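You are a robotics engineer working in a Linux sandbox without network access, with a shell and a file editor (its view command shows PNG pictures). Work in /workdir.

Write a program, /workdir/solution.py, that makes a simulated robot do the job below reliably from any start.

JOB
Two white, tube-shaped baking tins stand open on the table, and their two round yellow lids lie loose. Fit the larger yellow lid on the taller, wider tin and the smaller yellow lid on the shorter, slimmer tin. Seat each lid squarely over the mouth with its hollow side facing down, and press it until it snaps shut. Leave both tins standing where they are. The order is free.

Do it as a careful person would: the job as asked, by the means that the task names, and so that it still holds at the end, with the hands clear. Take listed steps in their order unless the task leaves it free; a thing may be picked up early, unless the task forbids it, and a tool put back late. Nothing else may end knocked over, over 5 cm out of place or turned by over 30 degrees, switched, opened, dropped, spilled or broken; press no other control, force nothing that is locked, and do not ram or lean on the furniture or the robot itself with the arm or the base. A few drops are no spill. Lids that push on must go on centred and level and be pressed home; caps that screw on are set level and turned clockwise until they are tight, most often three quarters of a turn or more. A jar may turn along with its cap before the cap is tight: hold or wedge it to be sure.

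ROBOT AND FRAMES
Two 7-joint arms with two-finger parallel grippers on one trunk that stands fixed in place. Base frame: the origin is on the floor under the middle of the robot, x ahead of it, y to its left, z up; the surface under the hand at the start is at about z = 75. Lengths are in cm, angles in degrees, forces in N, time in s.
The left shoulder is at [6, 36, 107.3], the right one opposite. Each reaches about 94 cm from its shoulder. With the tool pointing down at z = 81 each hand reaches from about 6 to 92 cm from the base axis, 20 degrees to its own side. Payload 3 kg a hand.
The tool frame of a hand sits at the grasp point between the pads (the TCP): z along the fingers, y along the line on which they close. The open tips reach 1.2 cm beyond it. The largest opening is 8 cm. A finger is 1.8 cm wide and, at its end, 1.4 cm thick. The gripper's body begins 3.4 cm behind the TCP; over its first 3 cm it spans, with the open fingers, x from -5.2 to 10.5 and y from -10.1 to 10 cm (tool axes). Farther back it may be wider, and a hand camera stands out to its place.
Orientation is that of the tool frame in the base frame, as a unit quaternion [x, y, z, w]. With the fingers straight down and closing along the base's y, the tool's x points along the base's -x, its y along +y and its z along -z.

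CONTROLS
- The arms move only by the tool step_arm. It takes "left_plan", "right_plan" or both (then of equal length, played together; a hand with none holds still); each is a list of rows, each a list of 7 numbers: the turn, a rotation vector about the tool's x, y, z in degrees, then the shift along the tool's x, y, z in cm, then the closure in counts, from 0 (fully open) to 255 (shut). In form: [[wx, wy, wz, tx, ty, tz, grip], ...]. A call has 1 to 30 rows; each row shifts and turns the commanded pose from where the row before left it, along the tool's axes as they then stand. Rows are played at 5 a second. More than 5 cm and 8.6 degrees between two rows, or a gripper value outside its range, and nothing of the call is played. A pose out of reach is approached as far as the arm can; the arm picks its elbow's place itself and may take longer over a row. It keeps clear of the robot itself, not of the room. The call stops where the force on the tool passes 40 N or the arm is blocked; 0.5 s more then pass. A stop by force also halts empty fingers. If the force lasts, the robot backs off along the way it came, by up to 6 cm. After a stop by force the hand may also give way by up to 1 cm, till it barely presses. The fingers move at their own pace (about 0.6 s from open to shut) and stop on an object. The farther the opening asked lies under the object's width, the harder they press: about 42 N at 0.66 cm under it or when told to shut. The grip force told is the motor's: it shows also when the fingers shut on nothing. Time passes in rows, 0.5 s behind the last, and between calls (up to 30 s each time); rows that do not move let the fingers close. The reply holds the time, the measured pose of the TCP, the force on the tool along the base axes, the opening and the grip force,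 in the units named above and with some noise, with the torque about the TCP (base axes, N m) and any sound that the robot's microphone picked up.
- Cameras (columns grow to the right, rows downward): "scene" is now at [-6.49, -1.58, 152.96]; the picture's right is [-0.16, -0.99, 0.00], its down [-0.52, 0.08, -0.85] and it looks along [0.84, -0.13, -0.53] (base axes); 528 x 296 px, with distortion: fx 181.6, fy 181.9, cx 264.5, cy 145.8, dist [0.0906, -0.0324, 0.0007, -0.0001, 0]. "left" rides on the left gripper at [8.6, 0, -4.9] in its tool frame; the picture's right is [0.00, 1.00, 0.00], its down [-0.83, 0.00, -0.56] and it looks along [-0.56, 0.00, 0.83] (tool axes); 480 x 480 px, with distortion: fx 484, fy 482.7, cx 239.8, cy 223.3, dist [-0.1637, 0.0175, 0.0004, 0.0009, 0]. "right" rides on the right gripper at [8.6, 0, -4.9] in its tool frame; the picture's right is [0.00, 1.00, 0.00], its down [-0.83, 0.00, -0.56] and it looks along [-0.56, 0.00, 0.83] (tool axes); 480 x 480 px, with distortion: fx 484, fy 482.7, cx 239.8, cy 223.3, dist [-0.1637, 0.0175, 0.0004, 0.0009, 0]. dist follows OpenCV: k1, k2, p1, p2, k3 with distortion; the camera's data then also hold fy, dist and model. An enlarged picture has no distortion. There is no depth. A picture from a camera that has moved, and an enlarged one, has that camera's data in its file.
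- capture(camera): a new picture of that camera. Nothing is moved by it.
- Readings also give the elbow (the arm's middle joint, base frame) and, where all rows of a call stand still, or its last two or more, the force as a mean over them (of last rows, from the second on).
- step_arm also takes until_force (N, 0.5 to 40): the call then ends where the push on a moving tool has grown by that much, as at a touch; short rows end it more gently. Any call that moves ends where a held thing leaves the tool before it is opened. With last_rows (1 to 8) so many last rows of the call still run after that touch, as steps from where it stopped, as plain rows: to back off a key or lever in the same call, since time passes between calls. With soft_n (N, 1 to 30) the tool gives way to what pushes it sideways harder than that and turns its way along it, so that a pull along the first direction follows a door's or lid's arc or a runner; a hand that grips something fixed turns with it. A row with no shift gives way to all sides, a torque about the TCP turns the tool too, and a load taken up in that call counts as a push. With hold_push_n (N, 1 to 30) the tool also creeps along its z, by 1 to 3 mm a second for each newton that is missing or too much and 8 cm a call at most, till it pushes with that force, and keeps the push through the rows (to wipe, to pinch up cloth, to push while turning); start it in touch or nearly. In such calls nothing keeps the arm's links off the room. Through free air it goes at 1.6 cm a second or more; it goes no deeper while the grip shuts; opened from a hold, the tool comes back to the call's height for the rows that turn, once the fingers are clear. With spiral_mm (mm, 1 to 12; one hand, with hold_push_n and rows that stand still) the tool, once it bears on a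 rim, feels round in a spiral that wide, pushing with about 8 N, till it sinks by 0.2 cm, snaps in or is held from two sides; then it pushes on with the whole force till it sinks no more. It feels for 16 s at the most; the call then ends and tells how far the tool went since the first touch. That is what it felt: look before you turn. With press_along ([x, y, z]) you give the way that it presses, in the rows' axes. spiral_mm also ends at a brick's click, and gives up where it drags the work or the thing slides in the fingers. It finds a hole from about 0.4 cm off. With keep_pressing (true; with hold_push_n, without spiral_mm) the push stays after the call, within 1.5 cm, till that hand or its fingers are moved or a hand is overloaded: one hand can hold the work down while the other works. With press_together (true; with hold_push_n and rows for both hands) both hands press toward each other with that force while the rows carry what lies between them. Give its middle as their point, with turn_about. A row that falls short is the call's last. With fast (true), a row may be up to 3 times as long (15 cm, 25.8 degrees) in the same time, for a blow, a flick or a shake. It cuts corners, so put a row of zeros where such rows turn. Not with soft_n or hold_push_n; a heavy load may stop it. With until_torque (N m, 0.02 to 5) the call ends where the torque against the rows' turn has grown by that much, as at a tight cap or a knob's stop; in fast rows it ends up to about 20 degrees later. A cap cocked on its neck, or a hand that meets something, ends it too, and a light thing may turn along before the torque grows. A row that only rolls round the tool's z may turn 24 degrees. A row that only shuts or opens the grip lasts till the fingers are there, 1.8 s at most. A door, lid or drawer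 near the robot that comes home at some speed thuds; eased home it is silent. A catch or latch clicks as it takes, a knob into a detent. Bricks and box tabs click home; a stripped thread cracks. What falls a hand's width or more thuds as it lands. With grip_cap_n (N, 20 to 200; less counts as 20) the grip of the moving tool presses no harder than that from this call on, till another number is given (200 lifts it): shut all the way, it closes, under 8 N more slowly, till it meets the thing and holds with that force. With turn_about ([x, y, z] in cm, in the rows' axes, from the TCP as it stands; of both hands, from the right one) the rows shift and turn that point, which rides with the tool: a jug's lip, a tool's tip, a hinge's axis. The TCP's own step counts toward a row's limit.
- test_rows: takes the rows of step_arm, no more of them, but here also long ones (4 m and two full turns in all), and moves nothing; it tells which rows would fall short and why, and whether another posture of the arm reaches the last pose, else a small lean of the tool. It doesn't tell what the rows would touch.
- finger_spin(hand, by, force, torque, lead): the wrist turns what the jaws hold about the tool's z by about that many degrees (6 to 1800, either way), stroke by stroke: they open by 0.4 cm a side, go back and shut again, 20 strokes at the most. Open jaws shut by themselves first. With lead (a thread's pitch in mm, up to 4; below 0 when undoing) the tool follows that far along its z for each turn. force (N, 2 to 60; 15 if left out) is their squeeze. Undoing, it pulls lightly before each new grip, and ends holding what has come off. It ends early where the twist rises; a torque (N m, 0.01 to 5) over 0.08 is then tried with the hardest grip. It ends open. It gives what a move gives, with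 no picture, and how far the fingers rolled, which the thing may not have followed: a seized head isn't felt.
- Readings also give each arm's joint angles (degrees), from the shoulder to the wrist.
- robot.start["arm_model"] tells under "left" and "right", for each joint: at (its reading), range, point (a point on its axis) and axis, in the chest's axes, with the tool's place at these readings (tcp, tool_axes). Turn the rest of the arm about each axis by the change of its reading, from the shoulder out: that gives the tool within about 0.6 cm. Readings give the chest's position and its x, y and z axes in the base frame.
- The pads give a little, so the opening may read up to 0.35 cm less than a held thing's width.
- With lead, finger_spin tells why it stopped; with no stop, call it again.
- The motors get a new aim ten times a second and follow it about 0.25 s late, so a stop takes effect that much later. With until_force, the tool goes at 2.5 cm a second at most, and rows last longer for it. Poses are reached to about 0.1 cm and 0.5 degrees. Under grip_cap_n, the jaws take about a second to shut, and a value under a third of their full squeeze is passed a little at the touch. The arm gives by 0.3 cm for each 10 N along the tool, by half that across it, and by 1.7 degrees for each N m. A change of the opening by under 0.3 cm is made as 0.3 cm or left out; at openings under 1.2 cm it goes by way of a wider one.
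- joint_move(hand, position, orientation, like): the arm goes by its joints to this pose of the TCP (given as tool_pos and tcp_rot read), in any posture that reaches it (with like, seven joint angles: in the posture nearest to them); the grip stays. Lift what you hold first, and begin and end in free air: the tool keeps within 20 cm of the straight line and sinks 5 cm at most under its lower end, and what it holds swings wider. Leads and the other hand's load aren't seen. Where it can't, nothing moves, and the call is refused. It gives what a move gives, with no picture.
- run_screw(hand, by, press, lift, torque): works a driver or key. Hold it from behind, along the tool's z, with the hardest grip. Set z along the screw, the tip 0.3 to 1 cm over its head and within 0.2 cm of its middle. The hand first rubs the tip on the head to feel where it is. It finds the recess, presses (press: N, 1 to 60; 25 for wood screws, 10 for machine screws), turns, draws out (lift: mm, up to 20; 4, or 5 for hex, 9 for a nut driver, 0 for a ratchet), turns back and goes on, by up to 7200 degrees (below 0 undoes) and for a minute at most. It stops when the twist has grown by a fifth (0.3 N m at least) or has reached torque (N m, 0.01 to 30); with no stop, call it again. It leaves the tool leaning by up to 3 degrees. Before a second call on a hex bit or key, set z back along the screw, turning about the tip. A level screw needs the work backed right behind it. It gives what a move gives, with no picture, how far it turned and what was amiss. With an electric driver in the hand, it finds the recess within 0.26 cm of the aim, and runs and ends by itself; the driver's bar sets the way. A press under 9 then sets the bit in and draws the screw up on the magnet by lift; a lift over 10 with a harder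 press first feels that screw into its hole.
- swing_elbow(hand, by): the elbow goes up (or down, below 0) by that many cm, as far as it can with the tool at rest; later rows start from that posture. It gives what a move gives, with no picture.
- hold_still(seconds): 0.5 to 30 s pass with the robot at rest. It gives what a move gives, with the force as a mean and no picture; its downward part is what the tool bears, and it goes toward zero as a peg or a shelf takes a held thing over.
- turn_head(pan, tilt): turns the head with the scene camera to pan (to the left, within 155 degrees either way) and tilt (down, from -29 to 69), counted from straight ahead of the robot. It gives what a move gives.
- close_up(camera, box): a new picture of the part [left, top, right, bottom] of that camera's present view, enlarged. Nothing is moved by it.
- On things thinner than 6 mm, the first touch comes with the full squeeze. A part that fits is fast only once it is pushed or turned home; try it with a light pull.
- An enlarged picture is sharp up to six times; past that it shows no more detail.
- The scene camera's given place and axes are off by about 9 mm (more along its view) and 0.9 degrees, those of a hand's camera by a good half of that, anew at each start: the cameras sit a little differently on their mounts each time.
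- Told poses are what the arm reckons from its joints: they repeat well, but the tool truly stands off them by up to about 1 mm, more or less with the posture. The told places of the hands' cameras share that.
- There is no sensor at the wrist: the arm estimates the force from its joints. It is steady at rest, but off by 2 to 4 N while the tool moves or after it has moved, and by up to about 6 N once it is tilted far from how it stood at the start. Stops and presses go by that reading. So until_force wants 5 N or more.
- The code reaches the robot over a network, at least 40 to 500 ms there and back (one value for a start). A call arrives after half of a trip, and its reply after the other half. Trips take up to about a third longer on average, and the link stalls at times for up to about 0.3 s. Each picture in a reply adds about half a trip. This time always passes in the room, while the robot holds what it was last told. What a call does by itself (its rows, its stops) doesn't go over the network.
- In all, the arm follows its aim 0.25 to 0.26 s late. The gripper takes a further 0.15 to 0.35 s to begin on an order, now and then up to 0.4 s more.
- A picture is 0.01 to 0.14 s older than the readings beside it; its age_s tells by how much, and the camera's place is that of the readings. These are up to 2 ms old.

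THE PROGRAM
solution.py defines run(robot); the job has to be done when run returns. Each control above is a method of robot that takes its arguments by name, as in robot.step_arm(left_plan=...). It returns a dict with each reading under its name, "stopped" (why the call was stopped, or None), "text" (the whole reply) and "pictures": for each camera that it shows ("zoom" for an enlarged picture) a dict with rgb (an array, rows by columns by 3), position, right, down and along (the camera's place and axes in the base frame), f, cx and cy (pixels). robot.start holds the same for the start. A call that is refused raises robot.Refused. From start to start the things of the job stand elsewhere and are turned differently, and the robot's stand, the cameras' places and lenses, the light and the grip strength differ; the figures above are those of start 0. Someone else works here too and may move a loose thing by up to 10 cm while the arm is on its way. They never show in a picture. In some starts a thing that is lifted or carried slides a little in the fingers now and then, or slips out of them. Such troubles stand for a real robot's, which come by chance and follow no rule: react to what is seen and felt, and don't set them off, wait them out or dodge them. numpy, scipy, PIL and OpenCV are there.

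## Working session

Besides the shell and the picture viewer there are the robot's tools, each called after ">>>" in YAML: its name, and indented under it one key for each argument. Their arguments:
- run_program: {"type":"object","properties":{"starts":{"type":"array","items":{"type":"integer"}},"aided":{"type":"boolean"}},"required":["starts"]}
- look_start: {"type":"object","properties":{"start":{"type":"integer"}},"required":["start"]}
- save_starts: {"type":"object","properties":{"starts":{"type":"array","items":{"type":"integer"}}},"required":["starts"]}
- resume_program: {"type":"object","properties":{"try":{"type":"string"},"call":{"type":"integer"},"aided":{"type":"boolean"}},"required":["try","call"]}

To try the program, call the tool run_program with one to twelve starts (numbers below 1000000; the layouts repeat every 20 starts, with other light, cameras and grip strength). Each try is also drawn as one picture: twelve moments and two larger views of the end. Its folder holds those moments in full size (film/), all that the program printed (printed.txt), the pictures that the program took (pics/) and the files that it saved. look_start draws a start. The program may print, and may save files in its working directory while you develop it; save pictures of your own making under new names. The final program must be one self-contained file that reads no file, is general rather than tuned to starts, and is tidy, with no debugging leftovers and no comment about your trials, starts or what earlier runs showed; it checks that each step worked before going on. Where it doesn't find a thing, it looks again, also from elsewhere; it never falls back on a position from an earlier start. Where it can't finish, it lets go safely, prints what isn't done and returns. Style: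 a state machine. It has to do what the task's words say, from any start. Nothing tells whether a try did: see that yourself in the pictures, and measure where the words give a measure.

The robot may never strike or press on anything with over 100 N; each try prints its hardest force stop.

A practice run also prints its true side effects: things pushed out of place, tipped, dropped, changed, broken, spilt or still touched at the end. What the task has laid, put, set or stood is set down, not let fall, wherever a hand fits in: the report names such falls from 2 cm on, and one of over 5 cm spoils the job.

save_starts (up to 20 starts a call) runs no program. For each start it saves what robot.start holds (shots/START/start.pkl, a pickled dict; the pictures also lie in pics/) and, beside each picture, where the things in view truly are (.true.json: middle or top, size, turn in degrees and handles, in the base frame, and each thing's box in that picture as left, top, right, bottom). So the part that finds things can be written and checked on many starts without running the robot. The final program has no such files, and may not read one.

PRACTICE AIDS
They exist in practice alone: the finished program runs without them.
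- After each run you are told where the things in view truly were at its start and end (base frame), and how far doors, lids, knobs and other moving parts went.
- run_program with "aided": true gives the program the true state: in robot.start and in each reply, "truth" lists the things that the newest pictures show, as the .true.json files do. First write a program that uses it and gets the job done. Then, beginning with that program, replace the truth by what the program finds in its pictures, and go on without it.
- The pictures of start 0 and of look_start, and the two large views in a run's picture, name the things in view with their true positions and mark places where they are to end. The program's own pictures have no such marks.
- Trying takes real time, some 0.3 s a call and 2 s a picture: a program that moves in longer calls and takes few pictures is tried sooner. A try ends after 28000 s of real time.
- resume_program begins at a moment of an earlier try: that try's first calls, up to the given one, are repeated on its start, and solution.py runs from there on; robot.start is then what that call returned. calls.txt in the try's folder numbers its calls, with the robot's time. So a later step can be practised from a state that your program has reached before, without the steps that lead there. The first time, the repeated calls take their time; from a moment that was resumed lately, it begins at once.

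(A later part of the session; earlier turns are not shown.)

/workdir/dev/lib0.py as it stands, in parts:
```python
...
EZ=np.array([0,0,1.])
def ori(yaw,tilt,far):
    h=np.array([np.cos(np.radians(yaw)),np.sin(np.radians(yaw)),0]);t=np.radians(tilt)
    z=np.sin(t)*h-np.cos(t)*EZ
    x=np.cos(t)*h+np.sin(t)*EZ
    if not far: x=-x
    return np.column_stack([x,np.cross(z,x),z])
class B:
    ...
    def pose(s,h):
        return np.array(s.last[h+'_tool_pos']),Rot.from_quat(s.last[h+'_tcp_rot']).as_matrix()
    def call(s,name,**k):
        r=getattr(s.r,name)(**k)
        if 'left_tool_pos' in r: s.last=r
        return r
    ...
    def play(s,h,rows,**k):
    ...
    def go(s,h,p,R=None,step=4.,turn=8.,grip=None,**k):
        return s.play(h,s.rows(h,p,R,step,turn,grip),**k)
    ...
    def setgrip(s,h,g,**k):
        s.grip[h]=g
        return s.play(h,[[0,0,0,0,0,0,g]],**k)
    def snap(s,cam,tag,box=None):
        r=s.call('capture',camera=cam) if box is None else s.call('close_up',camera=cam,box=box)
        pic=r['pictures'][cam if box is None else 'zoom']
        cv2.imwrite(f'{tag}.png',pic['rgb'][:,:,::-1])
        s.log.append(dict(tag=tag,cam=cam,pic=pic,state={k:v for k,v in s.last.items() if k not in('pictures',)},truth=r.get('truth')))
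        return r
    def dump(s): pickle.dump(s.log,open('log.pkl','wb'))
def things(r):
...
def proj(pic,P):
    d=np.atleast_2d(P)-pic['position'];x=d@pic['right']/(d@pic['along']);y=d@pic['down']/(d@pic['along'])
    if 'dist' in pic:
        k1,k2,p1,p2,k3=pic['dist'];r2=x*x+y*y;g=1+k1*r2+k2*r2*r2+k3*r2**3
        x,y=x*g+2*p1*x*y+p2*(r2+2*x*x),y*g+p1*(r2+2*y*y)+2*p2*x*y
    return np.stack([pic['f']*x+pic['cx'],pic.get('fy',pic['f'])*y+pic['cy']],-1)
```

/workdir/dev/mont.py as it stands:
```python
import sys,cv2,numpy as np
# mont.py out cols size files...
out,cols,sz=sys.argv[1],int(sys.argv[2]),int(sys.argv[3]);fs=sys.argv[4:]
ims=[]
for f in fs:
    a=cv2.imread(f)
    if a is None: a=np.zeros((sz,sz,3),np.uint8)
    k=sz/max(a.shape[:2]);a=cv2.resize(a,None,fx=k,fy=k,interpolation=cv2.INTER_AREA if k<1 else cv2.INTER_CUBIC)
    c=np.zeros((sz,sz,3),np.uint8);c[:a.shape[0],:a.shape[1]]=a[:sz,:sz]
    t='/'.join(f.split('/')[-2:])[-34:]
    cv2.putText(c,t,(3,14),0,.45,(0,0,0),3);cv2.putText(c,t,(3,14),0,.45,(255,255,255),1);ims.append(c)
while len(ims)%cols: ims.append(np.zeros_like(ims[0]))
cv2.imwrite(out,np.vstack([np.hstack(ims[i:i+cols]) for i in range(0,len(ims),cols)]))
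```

View /tmp/m.png

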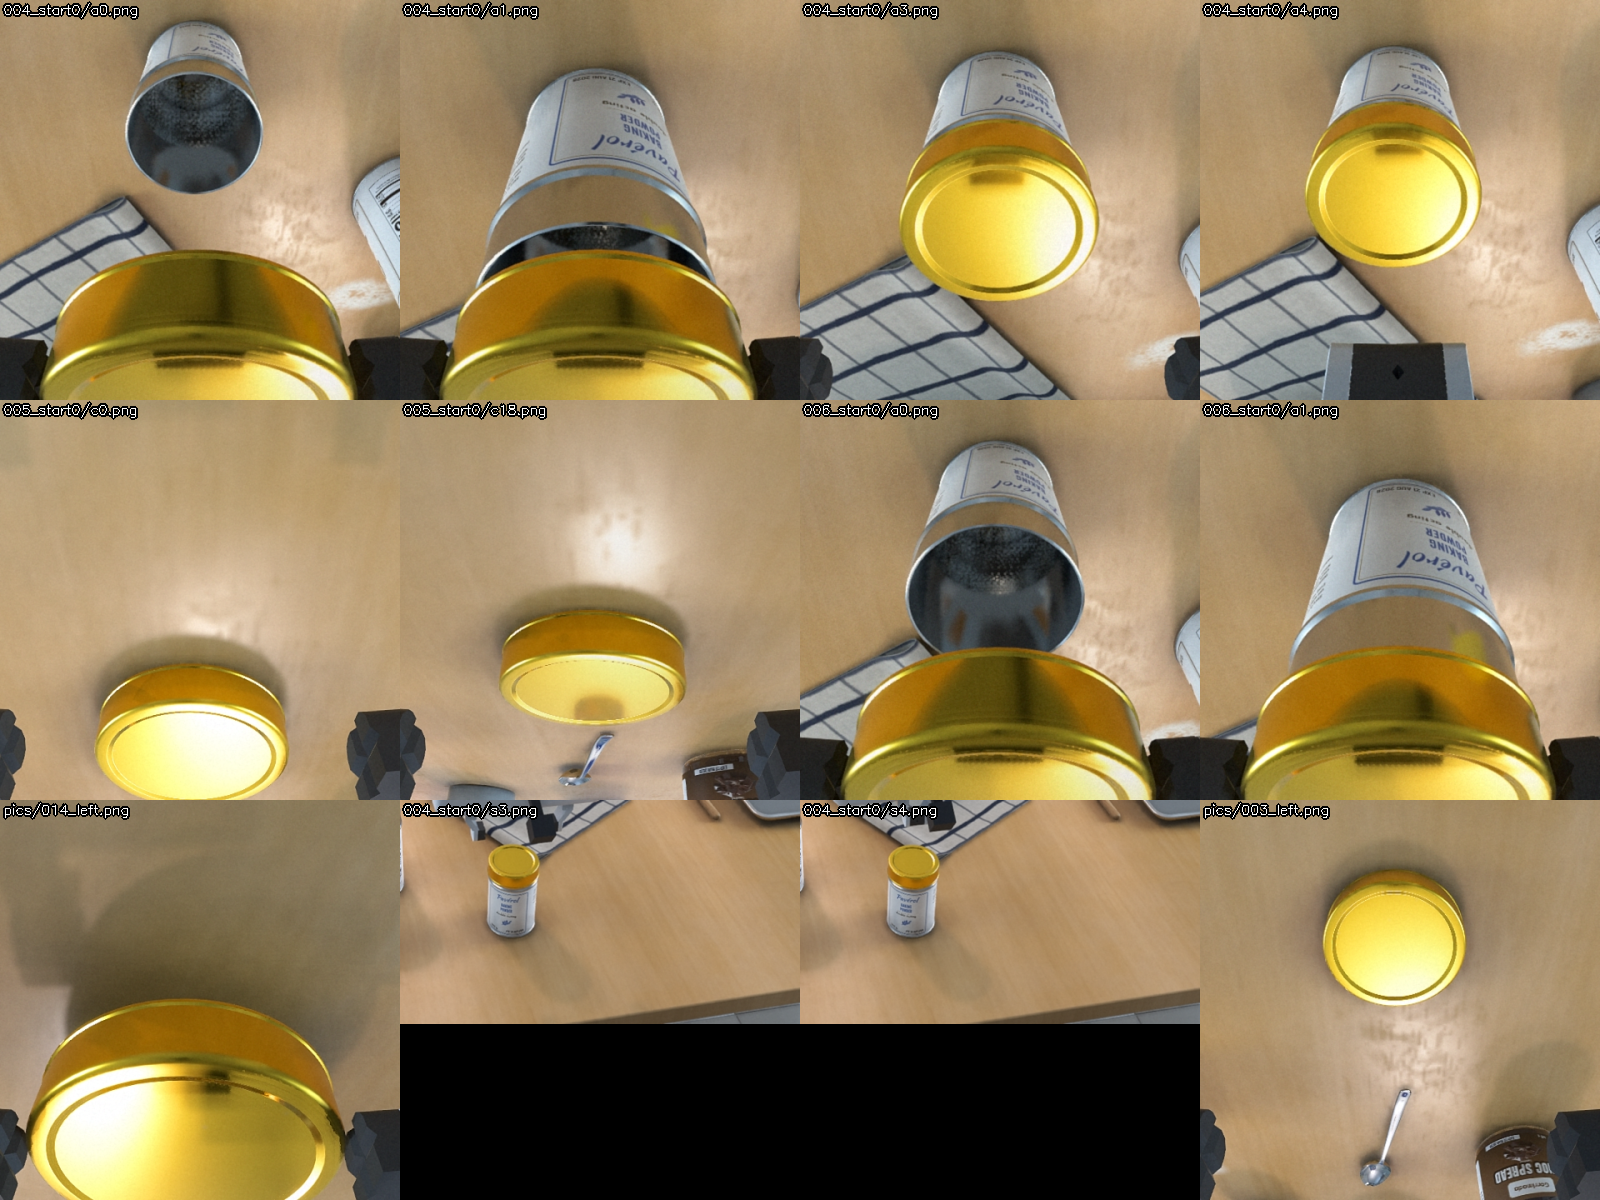

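```bash
cd /workdir/dev; cat > e12.py <<'E'
SH={'left':np.array([6,36,107.3]),'right':np.array([6,-36,107.3])}
def stretch(h,p,R):
    z=R[:,2];v=p-20.7*z-SH[h];a=v@z
    return np.hypot(a,np.linalg.norm(v-a*z)-8.8)
def dirv(yaw): return np.array([np.cos(np.radians(yaw)),np.sin(np.radians(yaw)),0])
def bearing(h,p): return np.degrees(np.arctan2(p[1]-SH[h][1],p[0]-SH[h][0]))
def box_pts(x,y,z,s=1.2):
    g=np.meshgrid(*[np.linspace(a,b,int(np.ceil((b-a)/s))+1) for a,b in (x,y,z)],indexing='ij')
    P=np.stack(g,-1);m=np.ones(P.shape[:3],bool);m[1:-1,1:-1,1:-1]=False
    return P[m]
HAND=np.vstack([box_pts((-3.2,3.2),(-10.2,10.2),(-10,-3.4)),box_pts((-5.3,5),(-5.5,5.5),(-16,-5.5)),box_pts((3,10.6),(-3,3),(-12,-3.4)),box_pts((-1.1,1.1),(4,6.6),(-3.4,1.2)),box_pts((-1.1,1.1),(-6.6,-4),(-3.4,1.2))])
def clear(p,R,obs):
    W=HAND@R.T+p;m=99
    for c,r,top in obs:
        m=min(m,np.maximum(np.hypot(*(W[:,:2]-c[:2]).T)-r,W[:,2]-top).min())
    return m
def chk(b,r,tag):
    if r['stopped']: print('STOP',tag,r['stopped'][:110])
    return r
def zoom(b,h,tag,c,rad):
    r=b.snap(h,tag);pic=r['pictures'][h]
    u=proj(pic,c)[0];d=np.linalg.norm(c-pic['position']);s=min(239,rad*pic['f']/d*1.25)
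    u=np.clip(u,s,479-s)
    b.snap(h,tag+'z',[float(u[0]-s),float(u[1]-s),float(u[0]+s),float(u[1]+s)])
    return things(r)
def viewpose(c,yaw,tilt,dist,ang=31):
    R=ori(yaw,tilt,False);a=np.radians(ang)
    return c-R@(np.array([8.6,0,-4.9])+dist*np.array([-np.sin(a),0,np.cos(a)])),R
def park(b,h):
    b.go(h,[*b.cmd[h][0][:2],max(100,b.cmd[h][0][2])]);b.go(h,[48,52 if h=='left' else -52,110],ori(0,0,False))
def run(robot):
    b=B(robot)
    for h in SH: park(b,h)
    b.call('turn_head',pan=0,tilt=45)
    T=things(b.snap('scene','scene'));pic=b.log[-1]['pic']
    u=proj(pic,[62,-3,78])[0]
    b.snap('scene','scenez',[float(u[0]-132),float(u[1]-74),float(u[0]+132),float(u[1]+74)])
    T={**things(robot.start),**T}
    for lk,tk,rt,top,rl in (('L','T',3.9,87.6,4.3),('l','t',3.0,85.,3.4)):
        if lk not in T: print('unseen',lk);continue
        tc=np.r_[T[tk]['centre'][:2],top];lc=np.array(T[lk]['centre'])
        h=min(SH,key=lambda h:max(np.linalg.norm((p-SH[h])[:2]) for p in (tc,lc)))
        yaw=bearing(h,tc)
        for k,(dy,tilt,dist) in enumerate([(0,10,30),(50,0,21),(-50,0,21),(0,20,17)]):
            for tilt in range(tilt,40,4):
                p,R=viewpose(tc,yaw+dy,tilt,dist,31 if dist>20 else 38)
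                if stretch(h,p,R)<70.5: break
            if k==0: b.go(h,[*p[:2],106],R)
            chk(b,b.go(h,p,R),'view');T.update(zoom(b,h,f'{tk}tin{k}',tc,rt))
        obs=[(np.array(T['T']['centre']),4.3,88.2),(np.array(T['t']['centre']),3.4,85.6)]
        for att in range(3):
            lc=np.array(T[lk]['centre']);tc=np.r_[T[tk]['centre'][:2],top]
            for tilt in range(0,23,2):
                t=np.radians(tilt);lead=1.2*np.sin(t)+.9*np.cos(t);ahead=lead+1.5 if lk=='L' else 0
                if stretch(h,tc-ahead*dirv(yaw)+[0,0,1],ori(yaw,tilt,False))<70.3 and stretch(h,lc+[0,0,.5],ori(bearing(h,lc),tilt,False))<70.3: break
            z=75+1.2*np.cos(t)+.9*np.sin(t)+.25
            ys=sorted(np.arange(-90,91,22.5),key=lambda y:abs(y-bearing(h,lc)))
            gy=next(y for y in ys if min(clear(np.r_[lc[:2],z]-a*dirv(y),ori(y,tilt,False),obs) for a in (ahead,ahead+(lk=='L')))>1)
            R=ori(gy,tilt,False);d=dirv(gy)
            b.go(h,[*b.cmd[h][0][:2],98])
            p=np.r_[lc[:2],95]-ahead*d;chk(b,b.go(h,p,R),'over')
            T.update(zoom(b,h,f'{tk}lid{att}a',lc,rl))
            if np.abs(np.array(T[lk]['centre'])-lc).max()>.3: print('MOVED',lc,T[lk]);continue
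            p=np.r_[lc[:2],z]-(ahead+.8*(lk=='L'))*d
            chk(b,b.go(h,p+[0,0,5],R),'down');T.update(zoom(b,h,f'{tk}lid{att}b',lc,rl))
            if np.abs(np.array(T[lk]['centre'])-lc).max()>.3: print('MOVED2',lc,T[lk]);continue
            chk(b,b.go(h,p,R,step=.5,until_force=8),'down2')
            if lk=='L': p=p+1.1*d;chk(b,b.go(h,p,R,step=.3),'push')
            r=b.setgrip(h,18 if lk=='L' else 60,grip_cap_n=200)
            b.snap(h,f'{tk}grip{att}')
            if r[h+'_grip_force']<5: r=b.setgrip(h,b.grip[h])
            if r[h+'_grip_force']<5: print('no grip',r[h+'_width']);b.setgrip(h,0);b.go(h,p+[0,0,15]);T.update(things(b.call('capture',camera=h)));continue
            L=things(b.log[-1]).get(lk);off=R.T@(L['centre']-b.pose(h)[0])
            R2=ori(yaw,tilt,False);goal=tc+[0,0,.9]-R2@off
            r=chk(b,b.go(h,[p[0],p[1],max(goal[2]+4.5,92)],R),'lift')
            if not r['stopped']: r=chk(b,b.go(h,goal+[0,0,4.5],R2),'carry')
            if r['stopped']:
                b.setgrip(h,0);b.go(h,[*b.cmd[h][0][:2],105]);b.snap(h,f'{tk}lost{att}');park(b,h);T.update(things(b.snap('scene',f'{tk}losts{att}')));print(T[lk])
                if T[lk]['tilt']>5: break
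                continue
            S=things(b.snap(h,f'{tk}held{att}'))
            if lk in S and tk in S:
                e=np.r_[np.array(S[tk]['centre'])[:2]-np.array(S[lk]['centre'])[:2],0];print(tk,h,'tilt',tilt,'err',np.round(e,2),S[lk]['tilt'],r[h+'_width'],r[h+'_grip_force'])
                goal=goal+e+(b.pose(h)[0]-b.cmd[h][0])*[1,1,0]
            r=chk(b,b.go(h,goal+[0,0,.8],R2,step=2),'near');print(' track',np.round(b.pose(h)[0]-b.cmd[h][0],2));b.snap(h,f'{tk}near{att}')
            r=chk(b,b.go(h,goal-[0,0,1.0],R2,step=.3,until_force=6),'seat');print(' track',np.round(b.pose(h)[0]-b.cmd[h][0],2),r[h+'_force'])
            b.setgrip(h,0);p=b.cmd[h][0]-.5*dirv(yaw)*(lk=='L');b.go(h,p);b.go(h,p+[0,0,8],R2)
            S=zoom(b,h,f'{tk}on{att}',tc,rl);print(' on',S.get(lk) and (S[lk]['centre'],S[lk]['tilt']),S.get(tk) and S[tk]['centre'])
            for tilt in range(0,45,2):
                R3=ori(yaw,tilt,False);t=np.radians(tilt)
                q=tc+[0,0,.5]-R3@np.array([.85*(tilt>0),0,1.15])
                if stretch(h,q,R3)<70.5: break
            b.go(h,q+[0,0,5],R3,grip=255);b.go(h,q+[0,0,.8],R3,step=2)
            r=b.go(h,q-[0,0,1.6],R3,step=.1,until_force=30)
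            print(' press tilt',tilt,np.round(b.pose(h)[0]-q,2),r[h+'_force'],(r['stopped'] or '')[:90],[l for l in r['text'].split('\n') if 'heard' in l])
            b.go(h,q+[0,0,8],R3);b.setgrip(h,0);S=zoom(b,h,f'{tk}end{att}',tc,rl);print(' end',S.get(lk) and (S[lk]['centre'],S[lk]['tilt']))
            break
        park(b,h)
    b.snap('scene','sceneend',[float(u[0]-132),float(u[1]-74),float(u[0]+132),float(u[1]+74)])
    b.dump()
E
cat lib0.py e12.py > ../solution.py
```

```text
(no output)
```

>>> run_program:
  starts: [40,46]
  aided: true

```text
start 40: the program ran to its end; ended at 122 s after 103 calls; force stops 1, the hardest at 42 N; side effects: none; picture: runs/013_start40/film.png
truly, at the start (base frame, cm): cocoa tin middle [78.7, -5.6, 81.3], turned 48.0 degrees; empty baking powder tin middle [68.4, -22.2, 80.0], turned -119.0 degrees; lid middle [65.0, 16.0, 75.9], turned -90.0 degrees; lid middle [63.0, -12.0, 75.9], turned -90.0 degrees; lid middle [87.0, 27.0, 85.3], turned -80.0 degrees
truly, at the end (base frame, cm): cocoa tin middle [78.7, -5.6, 81.3], turned 48.0 degrees; empty baking powder tin middle [68.4, -22.2, 80.0], turned -118.0 degrees; lid middle [68.6, -21.8, 85.4], turned -21.0 degrees
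truly, parts that move: kitchen scale tare button slides from 0 (shut) to 2 (open) mm: -0 at the start, -0 to -0 on the way, -0 at the end
STOP lift stopped in row 5 (right hand): the held thing left the tool; the commanded pose is now the measured one
{'name': 'lid', 'centre': [65.0, 16.0, 75.9], 'size': [8.6, 8.6, 1.8], 'yaw': -90.0, 'tilt': 0, 'foot_top_z': [75.0, 76.8]}
MOVED [65.  16.  75.9] {'name': 'lid', 'centre': [70.0, 22.5, 75.9], 'size': [8.6, 8.6, 1.8], 'yaw': 19.0, 'tilt': 0, 'foot_top_z': [75.0, 76.8]}
no grip 7.48
t right tilt 0 err [0. 0. 0.] 0 6.64 29.2
 track [0.02 0.09 0.27]
STOP seat stopped in row 4 (right hand): the force on the tool changed by as much as was asked; the commanded pose now l
 track [0. 0. 0.] [1.3, -0.7, -0.2]
 on ([68.5, -21.8, 85.4], 19) [68.4, -22.2, 80.0]
 press tilt 0 [0.25 0.01 1.54] [0.4, -0.8, 3.7] stopped in row 16 (right hand): the force on the tool passed its limit at 42 N (the readin []
 end ([68.6, -21.8, 85.4], 19)

start 46: the program ran to its end; ended at 109 s after 95 calls; force stops 0; side effects: none; picture: runs/013_start46/film.png
truly, at the start (base frame, cm): cocoa tin middle [86.7, 5.7, 81.3], turned 149.0 degrees; empty baking powder tin middle [66.6, -21.2, 80.0], turned 109.0 degrees; lid middle [65.0, 21.0, 75.9], turned -90.0 degrees; lid middle [63.0, -7.0, 75.9], turned -90.0 degrees; lid middle [87.0, 32.0, 85.3], turned -80.0 degrees; choc spread jar middle [87.0, 32.0, 80.5], turned -80.0 degrees; teaspoon middle [85.0, 20.0, 75.7], turned -15.0 degrees
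truly, at the end (base frame, cm): cocoa tin middle [86.8, 5.7, 81.3], turned 151.0 degrees; empty baking powder tin middle [66.6, -21.2, 80.0], turned 109.0 degrees; lid middle [66.6, -21.2, 84.5], turned -112.0 degrees
T left tilt 14 err [-0.1 -0.1  0. ] 0 7.86 22.2
 track [-0.    0.12 -0.01]
 track [0.03 0.08 0.03] [0.9, 0.1, 1.0]
 on ([86.7, 5.7, 87.5], 3) [86.7, 5.7, 81.3]
 press tilt 24 [ 0.12 -0.   -0.07] [-3.0, 3.0, 18.3]  ['heard: snap']
 end ([86.8, 5.7, 87.0], 0)
t right tilt 0 err [0.1 0.  0. ] 0 6.75 37.0
 track [-0.01  0.01  0.13]
STOP seat stopped in row 6 (right hand): the force on the tool changed by as much as was asked; the commanded pose now l
 track [0. 0. 0.] [-1.0, -0.3, 0.4]
 on ([66.6, -21.2, 84.6], 0) [66.6, -21.2, 80.0]
 press tilt 0 [ 0.1   0.06 -0.11] [-0.7, -1.0, 3.6] stopped in row 24 (right hand): the force on the tool changed by as much as was asked; the ['heard: snap']
 end ([66.6, -21.2, 84.5], 0)
```

```bash
cd /workdir/runs; python3 ../dev/mont.py /tmp/m.png 4 380 013_start40/{scenez,tgrip0,theld0,tnear0,ton0,Tlost0,Ttin1z,Ttin3z}.png 013_start46/{Tgrip0,Theld0,Tnear0,Ton0}.png; python3 - <<'E'
import pickle,numpy as np
for e in pickle.load(open('013_start40/log.pkl','rb')):
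    if e['tag'] in('tgrip0','theld0','tnear0','Ttin1z','scenez'):
        print(e['tag'],e['state']['right_tool_pos'],e['state']['right_width'],[(t['centre'],t['tilt'],t['yaw']) for t in e['truth'] if t['name']=='lid' and 'size' in t] if isinstance(e['truth'],list) else e['truth'])
        if e['tag'].endswith('z'): print({k:(v.shape if k=='rgb' else v) for k,v in e['pic'].items()})
E
```

```text
scenez [48.04, -52.02, 110.0] 8.0 []
{'position': array([-7.0300e+00,  2.0000e-02,  1.5048e+02]), 'right': array([ 0.0023, -1.    ,  0.    ]), 'down': array([-0.7063, -0.0016, -0.7079]), 'along': array([ 0.7079,  0.0016, -0.7063]), 'f': 382.9, 'cx': 252.7, 'cy': 138.7, 'age_s': 0.018, 'rgb': (296, 528, 3)}
Ttin1z [77.97, -7.68, 100.68] 8.0 [([63.0, -12.0, 75.9], 0, -90.0), ([65.0, 16.0, 75.9], 0, -90.0), ([87.0, 27.0, 85.3], 0, -80.0)]
{'position': array([ 75.44, -15.88, 105.51]), 'right': array([-0.9551,  0.2963, -0.0018]), 'down': array([0.2439, 0.7898, 0.5628]), 'along': array([ 0.1682,  0.537 , -0.8266]), 'f': 1005.0, 'cx': 242.7, 'cy': 298.5, 'age_s': 0.05, 'rgb': (480, 480, 3)}
tgrip0 [63.09, -11.92, 76.61] 6.76 [([63.1, -11.9, 75.9], 0, -90.0), ([70.5, 23.0, 75.9], 0, 13.0)]
theld0 [68.46, -22.13, 91.31] 6.64 [([68.4, -22.2, 90.0], 0, -22.0)]
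tnear0 [68.48, -22.04, 87.68] 6.64 [([68.5, -22.0, 86.3], 0, -22.0)]
```

View /tmp/m.png

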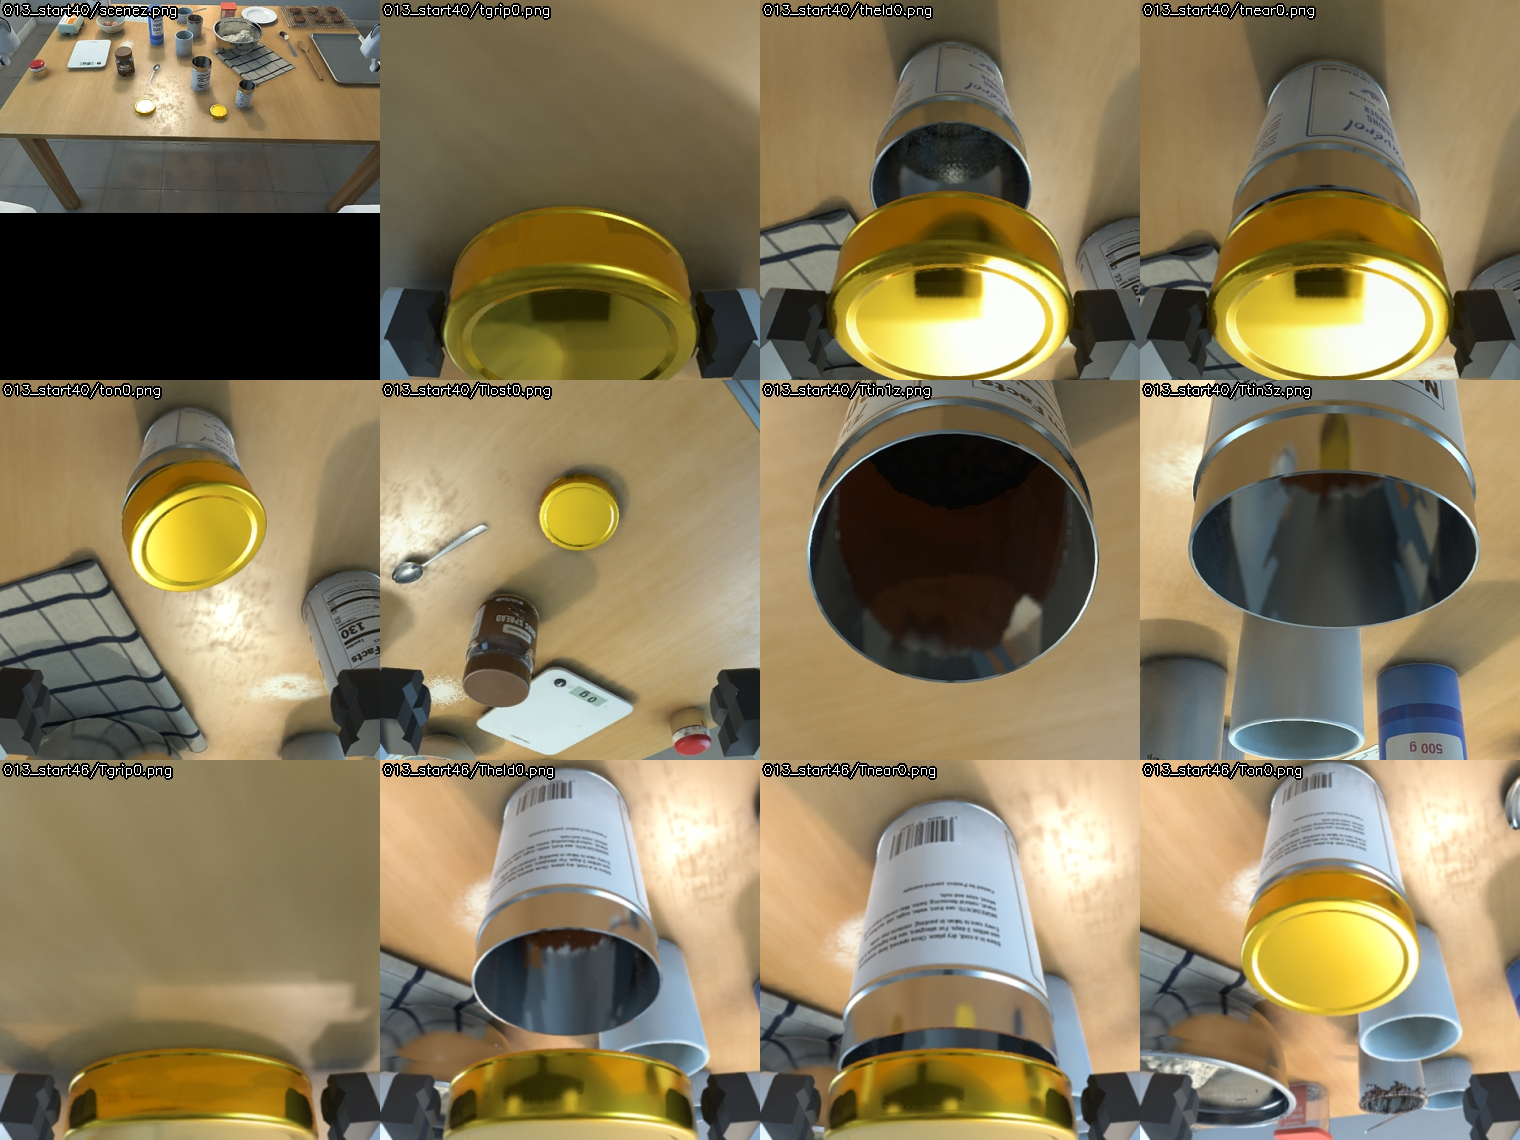

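```bash
cd /workdir/dev; sed -n '1,/^def run/p' e12.py | head -n -1 > lib1.py; cat > e13.py <<'E'
def see(b,h): return things(b.call('capture',camera=h))
def path(b,h,pts,**k):
    rows=[];save=b.cmd[h]
    for p,R,st in pts:
        rows+=b.rows(h,p,R,step=st,turn=3.);b.cmd[h]=(np.array(p),R)
    b.cmd[h]=save
    return b.play(h,rows,**k)
def run(robot):
    b=B(robot)
    for h in SH: park(b,h)
    b.call('turn_head',pan=0,tilt=45)
    T=things(b.call('capture',camera='scene'))
    for lk,tk,rt,top,rl in (('L','T',3.9,87.6,4.3),('l','t',3.0,85.,3.4)):
        tc=np.r_[T[tk]['centre'][:2],top];lc=np.array(T[lk]['centre'])
        h=min(SH,key=lambda h:max(np.linalg.norm((p-SH[h])[:2]) for p in (tc,lc)))
        yaw=bearing(h,tc);d=dirv(yaw);s=dirv(yaw+90)
        for tilt in range(0,23,2):
            t=np.radians(tilt);lead=1.2*np.sin(t)+.9*np.cos(t);ahead=lead+1.5 if lk=='L' else 0
            if stretch(h,tc-ahead*d+[0,0,1],ori(yaw,tilt,False))<70.3: break
        z=75+1.2*np.cos(t)+.9*np.sin(t)+.25
        R=ori(0,tilt,False);p=np.r_[lc[:2],z]-(ahead+.8*(lk=='L'))*dirv(0)
        b.go(h,[*p[:2],98],R);b.go(h,p+[0,0,2],R);chk(b,b.go(h,p,R,step=.5,until_force=8),'down2')
        if lk=='L': p=p+1.1*dirv(0);b.go(h,p,R,step=.3)
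        b.setgrip(h,18 if lk=='L' else 60,grip_cap_n=200);r=b.setgrip(h,b.grip[h])
        off=R.T@(see(b,h)[lk]['centre']-b.pose(h)[0])
        R2=ori(yaw,tilt,False);R3=ori(yaw,tilt+8,False)
        b.go(h,[*p[:2],93],R);r=chk(b,b.go(h,tc+[0,0,4]-R2@off,R2),'carry')
        if r['stopped']: b.setgrip(h,0);park(b,h);continue
        for ed,es in [(0,0),(-.25,0),(.25,0),(0,.2),(0,-.2),(-.2,.15),(.2,-.15),(0,.3),(-.35,0)]:
            S=see(b,h);T.update(S);tc=np.r_[T[tk]['centre'][:2],top]
            pp,RR=b.pose(h);off=RR.T@(S[lk]['centre']-pp)
            N=off+R2.T@(-rt*d-.9*EZ);M=tc-rt*d+ed*d+es*s
            W=lambda a,z,R:M+a*d+z*EZ-R@N
            r=chk(b,b.go(h,W(-.4,.6,R3),R3,step=2),'W0')
            r=chk(b,path(b,h,[(W(-.4,-.3,R3),R3,.4),(W(.2,-.35,R3),R3,.3),(W(.2,-.5,R2),R2,.3),(W(.05,-1.,R2),R2,.3)],until_force=8),'hook')
            S=see(b,h);tn=np.array(S[tk]['centre'])
            print(tk,ed,es,'lid',np.round(np.array(S[lk]['centre'])-np.r_[tn[:2],top],2),S[lk]['tilt'],'tin',np.round(tn[:2]-tc[:2],2),S[tk]['tilt'],r[h+'_force'],r[h+'_width'])
            r=chk(b,b.go(h,b.cmd[h][0]+[0,0,3],R2,step=1),'up')
            if r[h+'_grip_force']<5: break
        else:
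            S=see(b,h);T.update(S);tc=np.r_[T[tk]['centre'][:2],top];pp,RR=b.pose(h);off=RR.T@(S[lk]['centre']-pp)
            b.go(h,tc+[0,0,1.1]-R2@off+.3*s+.2*d,R2,step=.5)
        b.setgrip(h,0);b.go(h,b.cmd[h][0]+[0,0,8]-d);S=things(b.snap(h,tk+'cock'));print('cocked',S.get(lk) and (np.round(S[lk]['centre']-tc,2),S[lk]['tilt']))
        park(b,h)
E
cat lib0.py lib1.py e13.py > ../solution.py
```

```text
(no output)
```

>>> run_program:
  starts: [0,46,12]
  aided: true

```text
start 0: the program crashed; ended at 8 s after 6 calls; force stops 0; side effects: none; picture: runs/014_start0/film.png
truly, at the start (base frame, cm): cocoa tin middle [78.7, -5.6, 81.3], turned 48.0 degrees; empty baking powder tin middle [68.4, -22.2, 80.0], turned -119.0 degrees; lid middle [65.0, 16.0, 75.9], turned -90.0 degrees; lid middle [63.0, -12.0, 75.9], turned -90.0 degrees; lid middle [87.0, 27.0, 85.3], turned -80.0 degrees; choc spread jar middle [87.0, 27.0, 80.5], turned -80.0 degrees; teaspoon middle [85.0, 15.0, 75.7], turned -15.0 degrees
truly, at the end (base frame, cm): cocoa tin middle [78.7, -5.6, 81.3], turned 48.0 degrees; empty baking powder tin middle [68.4, -22.2, 80.0], turned -119.0 degrees
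Traceback (most recent call last):
  File "solution.py", line 129, in run
    tc=np.r_[T[tk]['centre'][:2],top];lc=np.array(T[lk]['centre'])
                                                  ~^^^^
KeyError: 'L'

start 46: the program crashed; ended at 9 s after 6 calls; force stops 0; side effects: none; picture: runs/014_start46/film.png
truly, at the start (base frame, cm): cocoa tin middle [86.7, 5.7, 81.3], turned 149.0 degrees; empty baking powder tin middle [66.6, -21.2, 80.0], turned 109.0 degrees; lid middle [65.0, 21.0, 75.9], turned -90.0 degrees; lid middle [63.0, -7.0, 75.9], turned -90.0 degrees; lid middle [87.0, 32.0, 85.3], turned -80.0 degrees; choc spread jar middle [87.0, 32.0, 80.5], turned -80.0 degrees; teaspoon middle [85.0, 20.0, 75.7], turned -15.0 degrees
truly, at the end (base frame, cm): cocoa tin middle [86.7, 5.7, 81.3], turned 149.0 degrees; empty baking powder tin middle [66.6, -21.2, 80.0], turned 109.0 degrees
Traceback (most recent call last):
  File "solution.py", line 129, in run
    tc=np.r_[T[tk]['centre'][:2],top];lc=np.array(T[lk]['centre'])
                                                  ~^^^^
KeyError: 'L'

start 12: the program crashed; ended at 10 s after 6 calls; force stops 0; side effects: none; picture: runs/014_start12/film.png
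truly, at the start (base frame, cm): cocoa tin middle [75.7, 9.0, 81.3], turned 169.0 degrees; empty baking powder tin middle [55.4, -25.2, 80.0], turned 113.0 degrees; lid middle [65.0, 26.0, 75.9], turned -90.0 degrees; lid middle [87.0, 37.0, 85.3], turned -80.0 degrees; lid middle [63.0, -2.0, 75.9], turned -90.0 degrees; choc spread jar middle [87.0, 37.0, 80.5], turned -80.0 degrees; teaspoon middle [85.0, 25.0, 75.7], turned -15.0 degrees
truly, at the end (base frame, cm): cocoa tin middle [75.7, 9.0, 81.3], turned 169.0 degrees; empty baking powder tin middle [55.4, -25.2, 80.0], turned 113.0 degrees
Traceback (most recent call last):
  File "solution.py", line 129, in run
    tc=np.r_[T[tk]['centre'][:2],top];lc=np.array(T[lk]['centre'])
                                                  ~^^^^
KeyError: 'L'
```

```bash
cd /workdir/dev; cat >> lib1.py <<'E'
def see(b,h): return things(b.call('capture',camera=h))
def path(b,h,pts,**k):
    rows=[];save=b.cmd[h]
    for p,R,st in pts:
        rows+=b.rows(h,p,R,step=st,turn=3.);b.cmd[h]=(np.array(p),R)
    b.cmd[h]=save
    return b.play(h,rows,**k)
def survey(b,tag='scenez'):
    T={}
    for i,box in enumerate(([165,95,285,162],[245,95,365,162],[165,135,285,202],[245,135,365,202])):
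        T.update(things(b.snap('scene',f'{tag}{i}',box)))
        if len(T)==4: break
    return T
E
python3 - <<'E'
s=open('e13.py').read()
s=s[s.index('def run'):].replace("T=things(b.call('capture',camera='scene'))","T=survey(b)")
open('e13.py','w').write(s)
E
cat lib0.py lib1.py e13.py > ../solution.py
```

```text
(no output)
```

>>> run_program:
  starts: [0,46]
  aided: true

```text
start 0: the program crashed; ended at 10 s after 9 calls; force stops 0; side effects: none; picture: runs/015_start0/film.png
truly, at the start (base frame, cm): cocoa tin middle [78.7, -5.6, 81.3], turned 48.0 degrees; empty baking powder tin middle [68.4, -22.2, 80.0], turned -119.0 degrees; lid middle [65.0, 16.0, 75.9], turned -90.0 degrees; lid middle [63.0, -12.0, 75.9], turned -90.0 degrees; lid middle [87.0, 27.0, 85.3], turned -80.0 degrees; choc spread jar middle [87.0, 27.0, 80.5], turned -80.0 degrees; teaspoon middle [85.0, 15.0, 75.7], turned -15.0 degrees
truly, at the end (base frame, cm): cocoa tin middle [78.7, -5.6, 81.3], turned 48.0 degrees; empty baking powder tin middle [68.4, -22.2, 80.0], turned -119.0 degrees
Traceback (most recent call last):
  File "solution.py", line 135, in run
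    tc=np.r_[T[tk]['centre'][:2],top];lc=np.array(T[lk]['centre'])
                                                  ~^^^^
KeyError: 'L'

start 46: the program crashed; ended at 8 s after 9 calls; force stops 0; side effects: none; picture: runs/015_start46/film.png
truly, at the start (base frame, cm): cocoa tin middle [86.7, 5.7, 81.3], turned 149.0 degrees; empty baking powder tin middle [66.6, -21.2, 80.0], turned 109.0 degrees; lid middle [65.0, 21.0, 75.9], turned -90.0 degrees; lid middle [63.0, -7.0, 75.9], turned -90.0 degrees; lid middle [87.0, 32.0, 85.3], turned -80.0 degrees; choc spread jar middle [87.0, 32.0, 80.5], turned -80.0 degrees; teaspoon middle [85.0, 20.0, 75.7], turned -15.0 degrees
truly, at the end (base frame, cm): cocoa tin middle [86.7, 5.7, 81.3], turned 149.0 degrees; empty baking powder tin middle [66.6, -21.2, 80.0], turned 109.0 degrees
Traceback (most recent call last):
  File "solution.py", line 135, in run
    tc=np.r_[T[tk]['centre'][:2],top];lc=np.array(T[lk]['centre'])
                                                  ~^^^^
KeyError: 'L'
```

```bash
cd /workdir/dev; python3 - <<'E'
import json
LAY=[]
for n in range(20):
    T=[]
    for c in('scene','left','right'): T+=json.load(open(f'../shots/{n}/pics/000_{c}.true.json'))['things']
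    o={}
    for t in T:
        if 'size' not in t: continue
        k=t['name']
        if k=='lid': k='lid%.1f'%max(t['size'])
        o[k]=t['centre']
    LAY.append([o[k] for k in('cocoa tin','empty baking powder tin','lid8.6','lid6.8')])
s=open('lib1.py').read();s=s[:s.index('def survey')]
s+=f'''LAY={LAY}
def survey(b):
    T=things(b.call('capture',camera='scene'));k='T' if 'T' in T else 't'
    L=min(LAY,key=lambda l:np.abs(np.array(l['Tt'.index(k)])-T[k]['centre']).sum())
    return {{k:dict(centre=c,tilt=0) for k,c in zip('TtLl',L)}}
'''
open('lib1.py','w').write(s)
E
cat lib0.py lib1.py e13.py > ../solution.py
```

```text
(no output)
```

>>> run_program:
  starts: [0,46]
  aided: true

```text
start 0: the program ran to its end; ended at 156 s after 127 calls; force stops 0; side effects: none; picture: runs/016_start0/film.png
truly, at the start (base frame, cm): cocoa tin middle [78.7, -5.6, 81.3], turned 48.0 degrees; empty baking powder tin middle [68.4, -22.2, 80.0], turned -119.0 degrees; lid middle [65.0, 16.0, 75.9], turned -90.0 degrees; lid middle [63.0, -12.0, 75.9], turned -90.0 degrees; lid middle [87.0, 27.0, 85.3], turned -80.0 degrees; choc spread jar middle [87.0, 27.0, 80.5], turned -80.0 degrees; teaspoon middle [85.0, 15.0, 75.7], turned -15.0 degrees
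truly, at the end (base frame, cm): cocoa tin middle [80.0, -4.6, 81.3], turned 47.0 degrees; empty baking powder tin middle [69.8, -22.0, 80.0], turned -121.0 degrees; lid middle [70.0, -21.5, 85.4], turned -76.0 degrees
T 0 0 lid [ 0.1 -0.1 -0.2] 0 tin [0.1 0.2] 0 [0.0, -0.5, 0.2] 7.92
T -0.25 0 lid [-0.1  0.  -0.1] 0 tin [0. 0.] 0 [0.7, -0.1, 0.8] 7.92
T 0.25 0 lid [ 0.   0.1 -0.2] 0 tin [0.3 0.1] 0 [0.2, 0.1, -0.1] 7.92
T 0 0.2 lid [-0.1  0.1 -0.1] 0 tin [0.1 0.2] 0 [1.2, 0.3, -0.5] 7.92
T 0 -0.2 lid [ 0.1 -0.1 -0.1] 0 tin [0.1 0. ] 0 [0.2, -0.2, 0.0] 7.92
STOP hook stopped in row 10 (right hand): the force on the tool changed by as much as was asked; the commanded pose now 
T -0.2 0.15 lid [0.  0.1 1. ] 3 tin [0.2 0.1] 0 [1.2, 0.2, -0.3] 7.92
T 0.2 -0.15 lid [ 0.   0.  -0.1] 0 tin [0.3 0. ] 0 [0.4, 1.4, -0.4] 7.92
STOP hook stopped in row 10 (right hand): the force on the tool changed by as much as was asked; the commanded pose now 
T 0 0.3 lid [-0.1  0.   0.9] 3 tin [0.2 0.4] 0 [0.6, -0.1, 0.0] 7.92
STOP hook stopped in row 11 (right hand): the force on the tool changed by as much as was asked; the commanded pose now 
T -0.35 0 lid [-0.1  0.1  0.9] 1 tin [0. 0.] 0 [0.3, 0.2, 0.9] 7.92
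cocked (array([0. , 0.5, 0.4]), 17)
t 0 0 lid [ 0.1  0.  -0.3] 0 tin [0. 0.] 0 [-0.1, 0.9, -1.2] 6.77
STOP hook stopped in row 9 (right hand): the force on the tool changed by as much as was asked; the commanded pose now l
t -0.25 0 lid [-0.3 -0.1  0.9] 5 tin [0.2 0.1] 0 [1.3, 1.1, -0.9] 6.77
t 0.25 0 lid [ 0.1  0.  -0.1] 1 tin [0.2 0. ] 1 [1.2, -0.1, -1.0] 6.77
t 0 0.2 lid [0.  0.1 0. ] 1 tin [0.1 0.2] 1 [1.2, -0.6, -1.3] 6.77
STOP hook stopped in row 10 (right hand): the force on the tool changed by as much as was asked; the commanded pose now 
t 0 -0.2 lid [0.1 0.  0.9] 0 tin [ 0.3 -0.1] 0 [1.6, 1.9, -0.9] 6.77
t -0.2 0.15 lid [0.  0.1 0. ] 1 tin [0. 0.] 0 [2.5, -0.5, 0.2] 6.77
STOP hook stopped in row 10 (right hand): the force on the tool changed by as much as was asked; the commanded pose now 
t 0.2 -0.15 lid [0.2 0.  0.9] 0 tin [0.4 0. ] 0 [0.4, 1.1, -1.6] 6.77
STOP hook stopped in row 10 (right hand): the force on the tool changed by as much as was asked; the commanded pose now 
t 0 0.3 lid [-0.2  0.1  0.9] 2 tin [0.3 0.1] 0 [1.3, -0.9, -0.5] 6.77
STOP hook stopped in row 9 (right hand): the force on the tool changed by as much as was asked; the commanded pose now l
t -0.35 0 lid [-0.3  0.1  0.9] 1 tin [0.1 0. ] 0 [0.7, -0.6, 0.3] 6.77
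cocked (array([0.2, 0.5, 0.4]), 22)

start 46: the program ran to its end; ended at 113 s after 95 calls; force stops 0; side effects: none; picture: runs/016_start46/film.png
truly, at the start (base frame, cm): cocoa tin middle [86.7, 5.7, 81.3], turned 149.0 degrees; empty baking powder tin middle [66.6, -21.2, 80.0], turned 109.0 degrees; lid middle [65.0, 21.0, 75.9], turned -90.0 degrees; lid middle [63.0, -7.0, 75.9], turned -90.0 degrees; lid middle [87.0, 32.0, 85.3], turned -80.0 degrees; choc spread jar middle [87.0, 32.0, 80.5], turned -80.0 degrees; teaspoon middle [85.0, 20.0, 75.7], turned -15.0 degrees
truly, at the end (base frame, cm): cocoa tin middle [87.0, 5.8, 81.3], turned 149.0 degrees; empty baking powder tin middle [67.5, -20.7, 80.0], turned 108.0 degrees; lid middle [67.5, -20.1, 85.4], turned -73.0 degrees
truly, parts that move: kitchen scale tare button slides from 0 (shut) to 2 (open) mm: -0 at the start, -0 to -0 on the way, -0 at the end
STOP hook stopped in row 11 (left hand): the force on the tool changed by as much as was asked; the commanded pose now l
T 0 0 lid [0. 0. 1.] 5 tin [0.2 0.1] 0 [0.1, 0.1, -0.3] 7.86
STOP hook stopped in row 11 (left hand): the force on the tool changed by as much as was asked; the commanded pose now l
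T -0.25 0 lid [-0.1  0.   0.5] 8 tin [ 0.1 -0.1] 0 [0.9, 0.6, 1.1] 7.83
STOP hook stopped in row 3 (left hand): the held thing left the tool; the commanded pose is now the measured one
T 0.25 0 lid [  7.1   4.2 -11. ] 172 tin [0. 0.] 0 [1.4, -1.6, -0.6] 7.26
cocked (array([  7.3,   4.5, -11.7]), 180)
t 0 0 lid [ 0.1  0.  -0.1] 0 tin [0. 0.] 0 [-0.1, -0.8, 0.4] 6.75
t -0.25 0 lid [-0.1  0.  -0.1] 0 tin [-0.1 -0.1] 1 [-1.0, 1.5, -0.9] 6.75
t 0.25 0 lid [0.1 0.  0. ] 0 tin [0.2 0.1] 1 [-2.0, 0.4, -0.1] 6.75
STOP hook stopped in row 9 (right hand): the force on the tool changed by as much as was asked; the commanded pose now l
t 0 0.2 lid [-0.1  0.   1. ] 4 tin [0.2 0.2] 0 [-2.1, 0.7, 0.1] 6.75
t 0 -0.2 lid [-0.1 -0.1 -0.1] 1 tin [0.1 0. ] 0 [-0.6, -0.8, 1.5] 6.75
t -0.2 0.15 lid [-0.1  0.  -0.1] 1 tin [-0.1  0.1] 0 [-1.7, -0.7, 0.2] 6.75
t 0.2 -0.15 lid [0.1 0.  0. ] 1 tin [0.2 0. ] 0 [-0.6, 0.0, -0.4] 6.75
STOP hook stopped in row 10 (right hand): the force on the tool changed by as much as was asked; the commanded pose now 
t 0 0.3 lid [-0.2  0.3  1. ] 1 tin [0.4 0.1] 0 [-1.3, -0.9, 1.7] 6.75
STOP hook stopped in row 11 (right hand): the force on the tool changed by as much as was asked; the commanded pose now 
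t -0.35 0 lid [-0.2  0.   0.3] 12 tin [ 0.  -0.1] 0 [-1.8, 1.1, -0.1] 6.75
cocked (array([0.1, 0.6, 0.4]), 23)
```

```bash
cd /workdir/runs; awk '{printf "%s:%s ",$1,substr($4,1,4)}' 016_start0/calls.txt | cut -c400-; echo; awk '{printf "%s:%s ",$1,substr($4,1,4)}' 016_start46/calls.txt | cut -c150-; echo; python3 ../dev/mont.py /tmp/m.png 4 380 016_start0/{Tcock,tcock}.png 016_start46/{Tcock,tcock}.png
```

```text
52:step 53:step 54:capt 55:step 56:capt 57:step 58:step 59:capt 60:step 61:capt 62:step 63:step 64:step 65:capt 66:step 67:step 68:step 69:step 70:step 71:step 72:step 73:capt 74:step 75:step 76:capt 77:step 78:step 79:capt 80:step 81:capt 82:step 83:step 84:capt 85:step 86:capt 87:step 88:step 89:capt 90:step 91:capt 92:step 93:step 94:capt 95:step 96:capt 97:step 98:step 99:capt 100:step 101:capt 102:step 103:step 104:capt 105:step 106:capt 107:step 108:step 109:capt 110:step 111:capt 112:step 113:step 114:capt 115:step 116:capt 117:step 118:step 119:capt 120:step 121:capt 122:step 123:step 124:step 125:capt 126:step 127:step 

p 21:capt 22:step 23:step 24:capt 25:step 26:capt 27:step 28:step 29:capt 30:step 31:step 32:step 33:capt 34:step 35:step 36:step 37:step 38:step 39:step 40:step 41:capt 42:step 43:step 44:capt 45:step 46:step 47:capt 48:step 49:capt 50:step 51:step 52:capt 53:step 54:capt 55:step 56:step 57:capt 58:step 59:capt 60:step 61:step 62:capt 63:step 64:capt 65:step 66:step 67:capt 68:step 69:capt 70:step 71:step 72:capt 73:step 74:capt 75:step 76:step 77:capt 78:step 79:capt 80:step 81:step 82:capt 83:step 84:capt 85:step 86:step 87:capt 88:step 89:capt 90:step 91:step 92:step 93:capt 94:step 95:step 
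```

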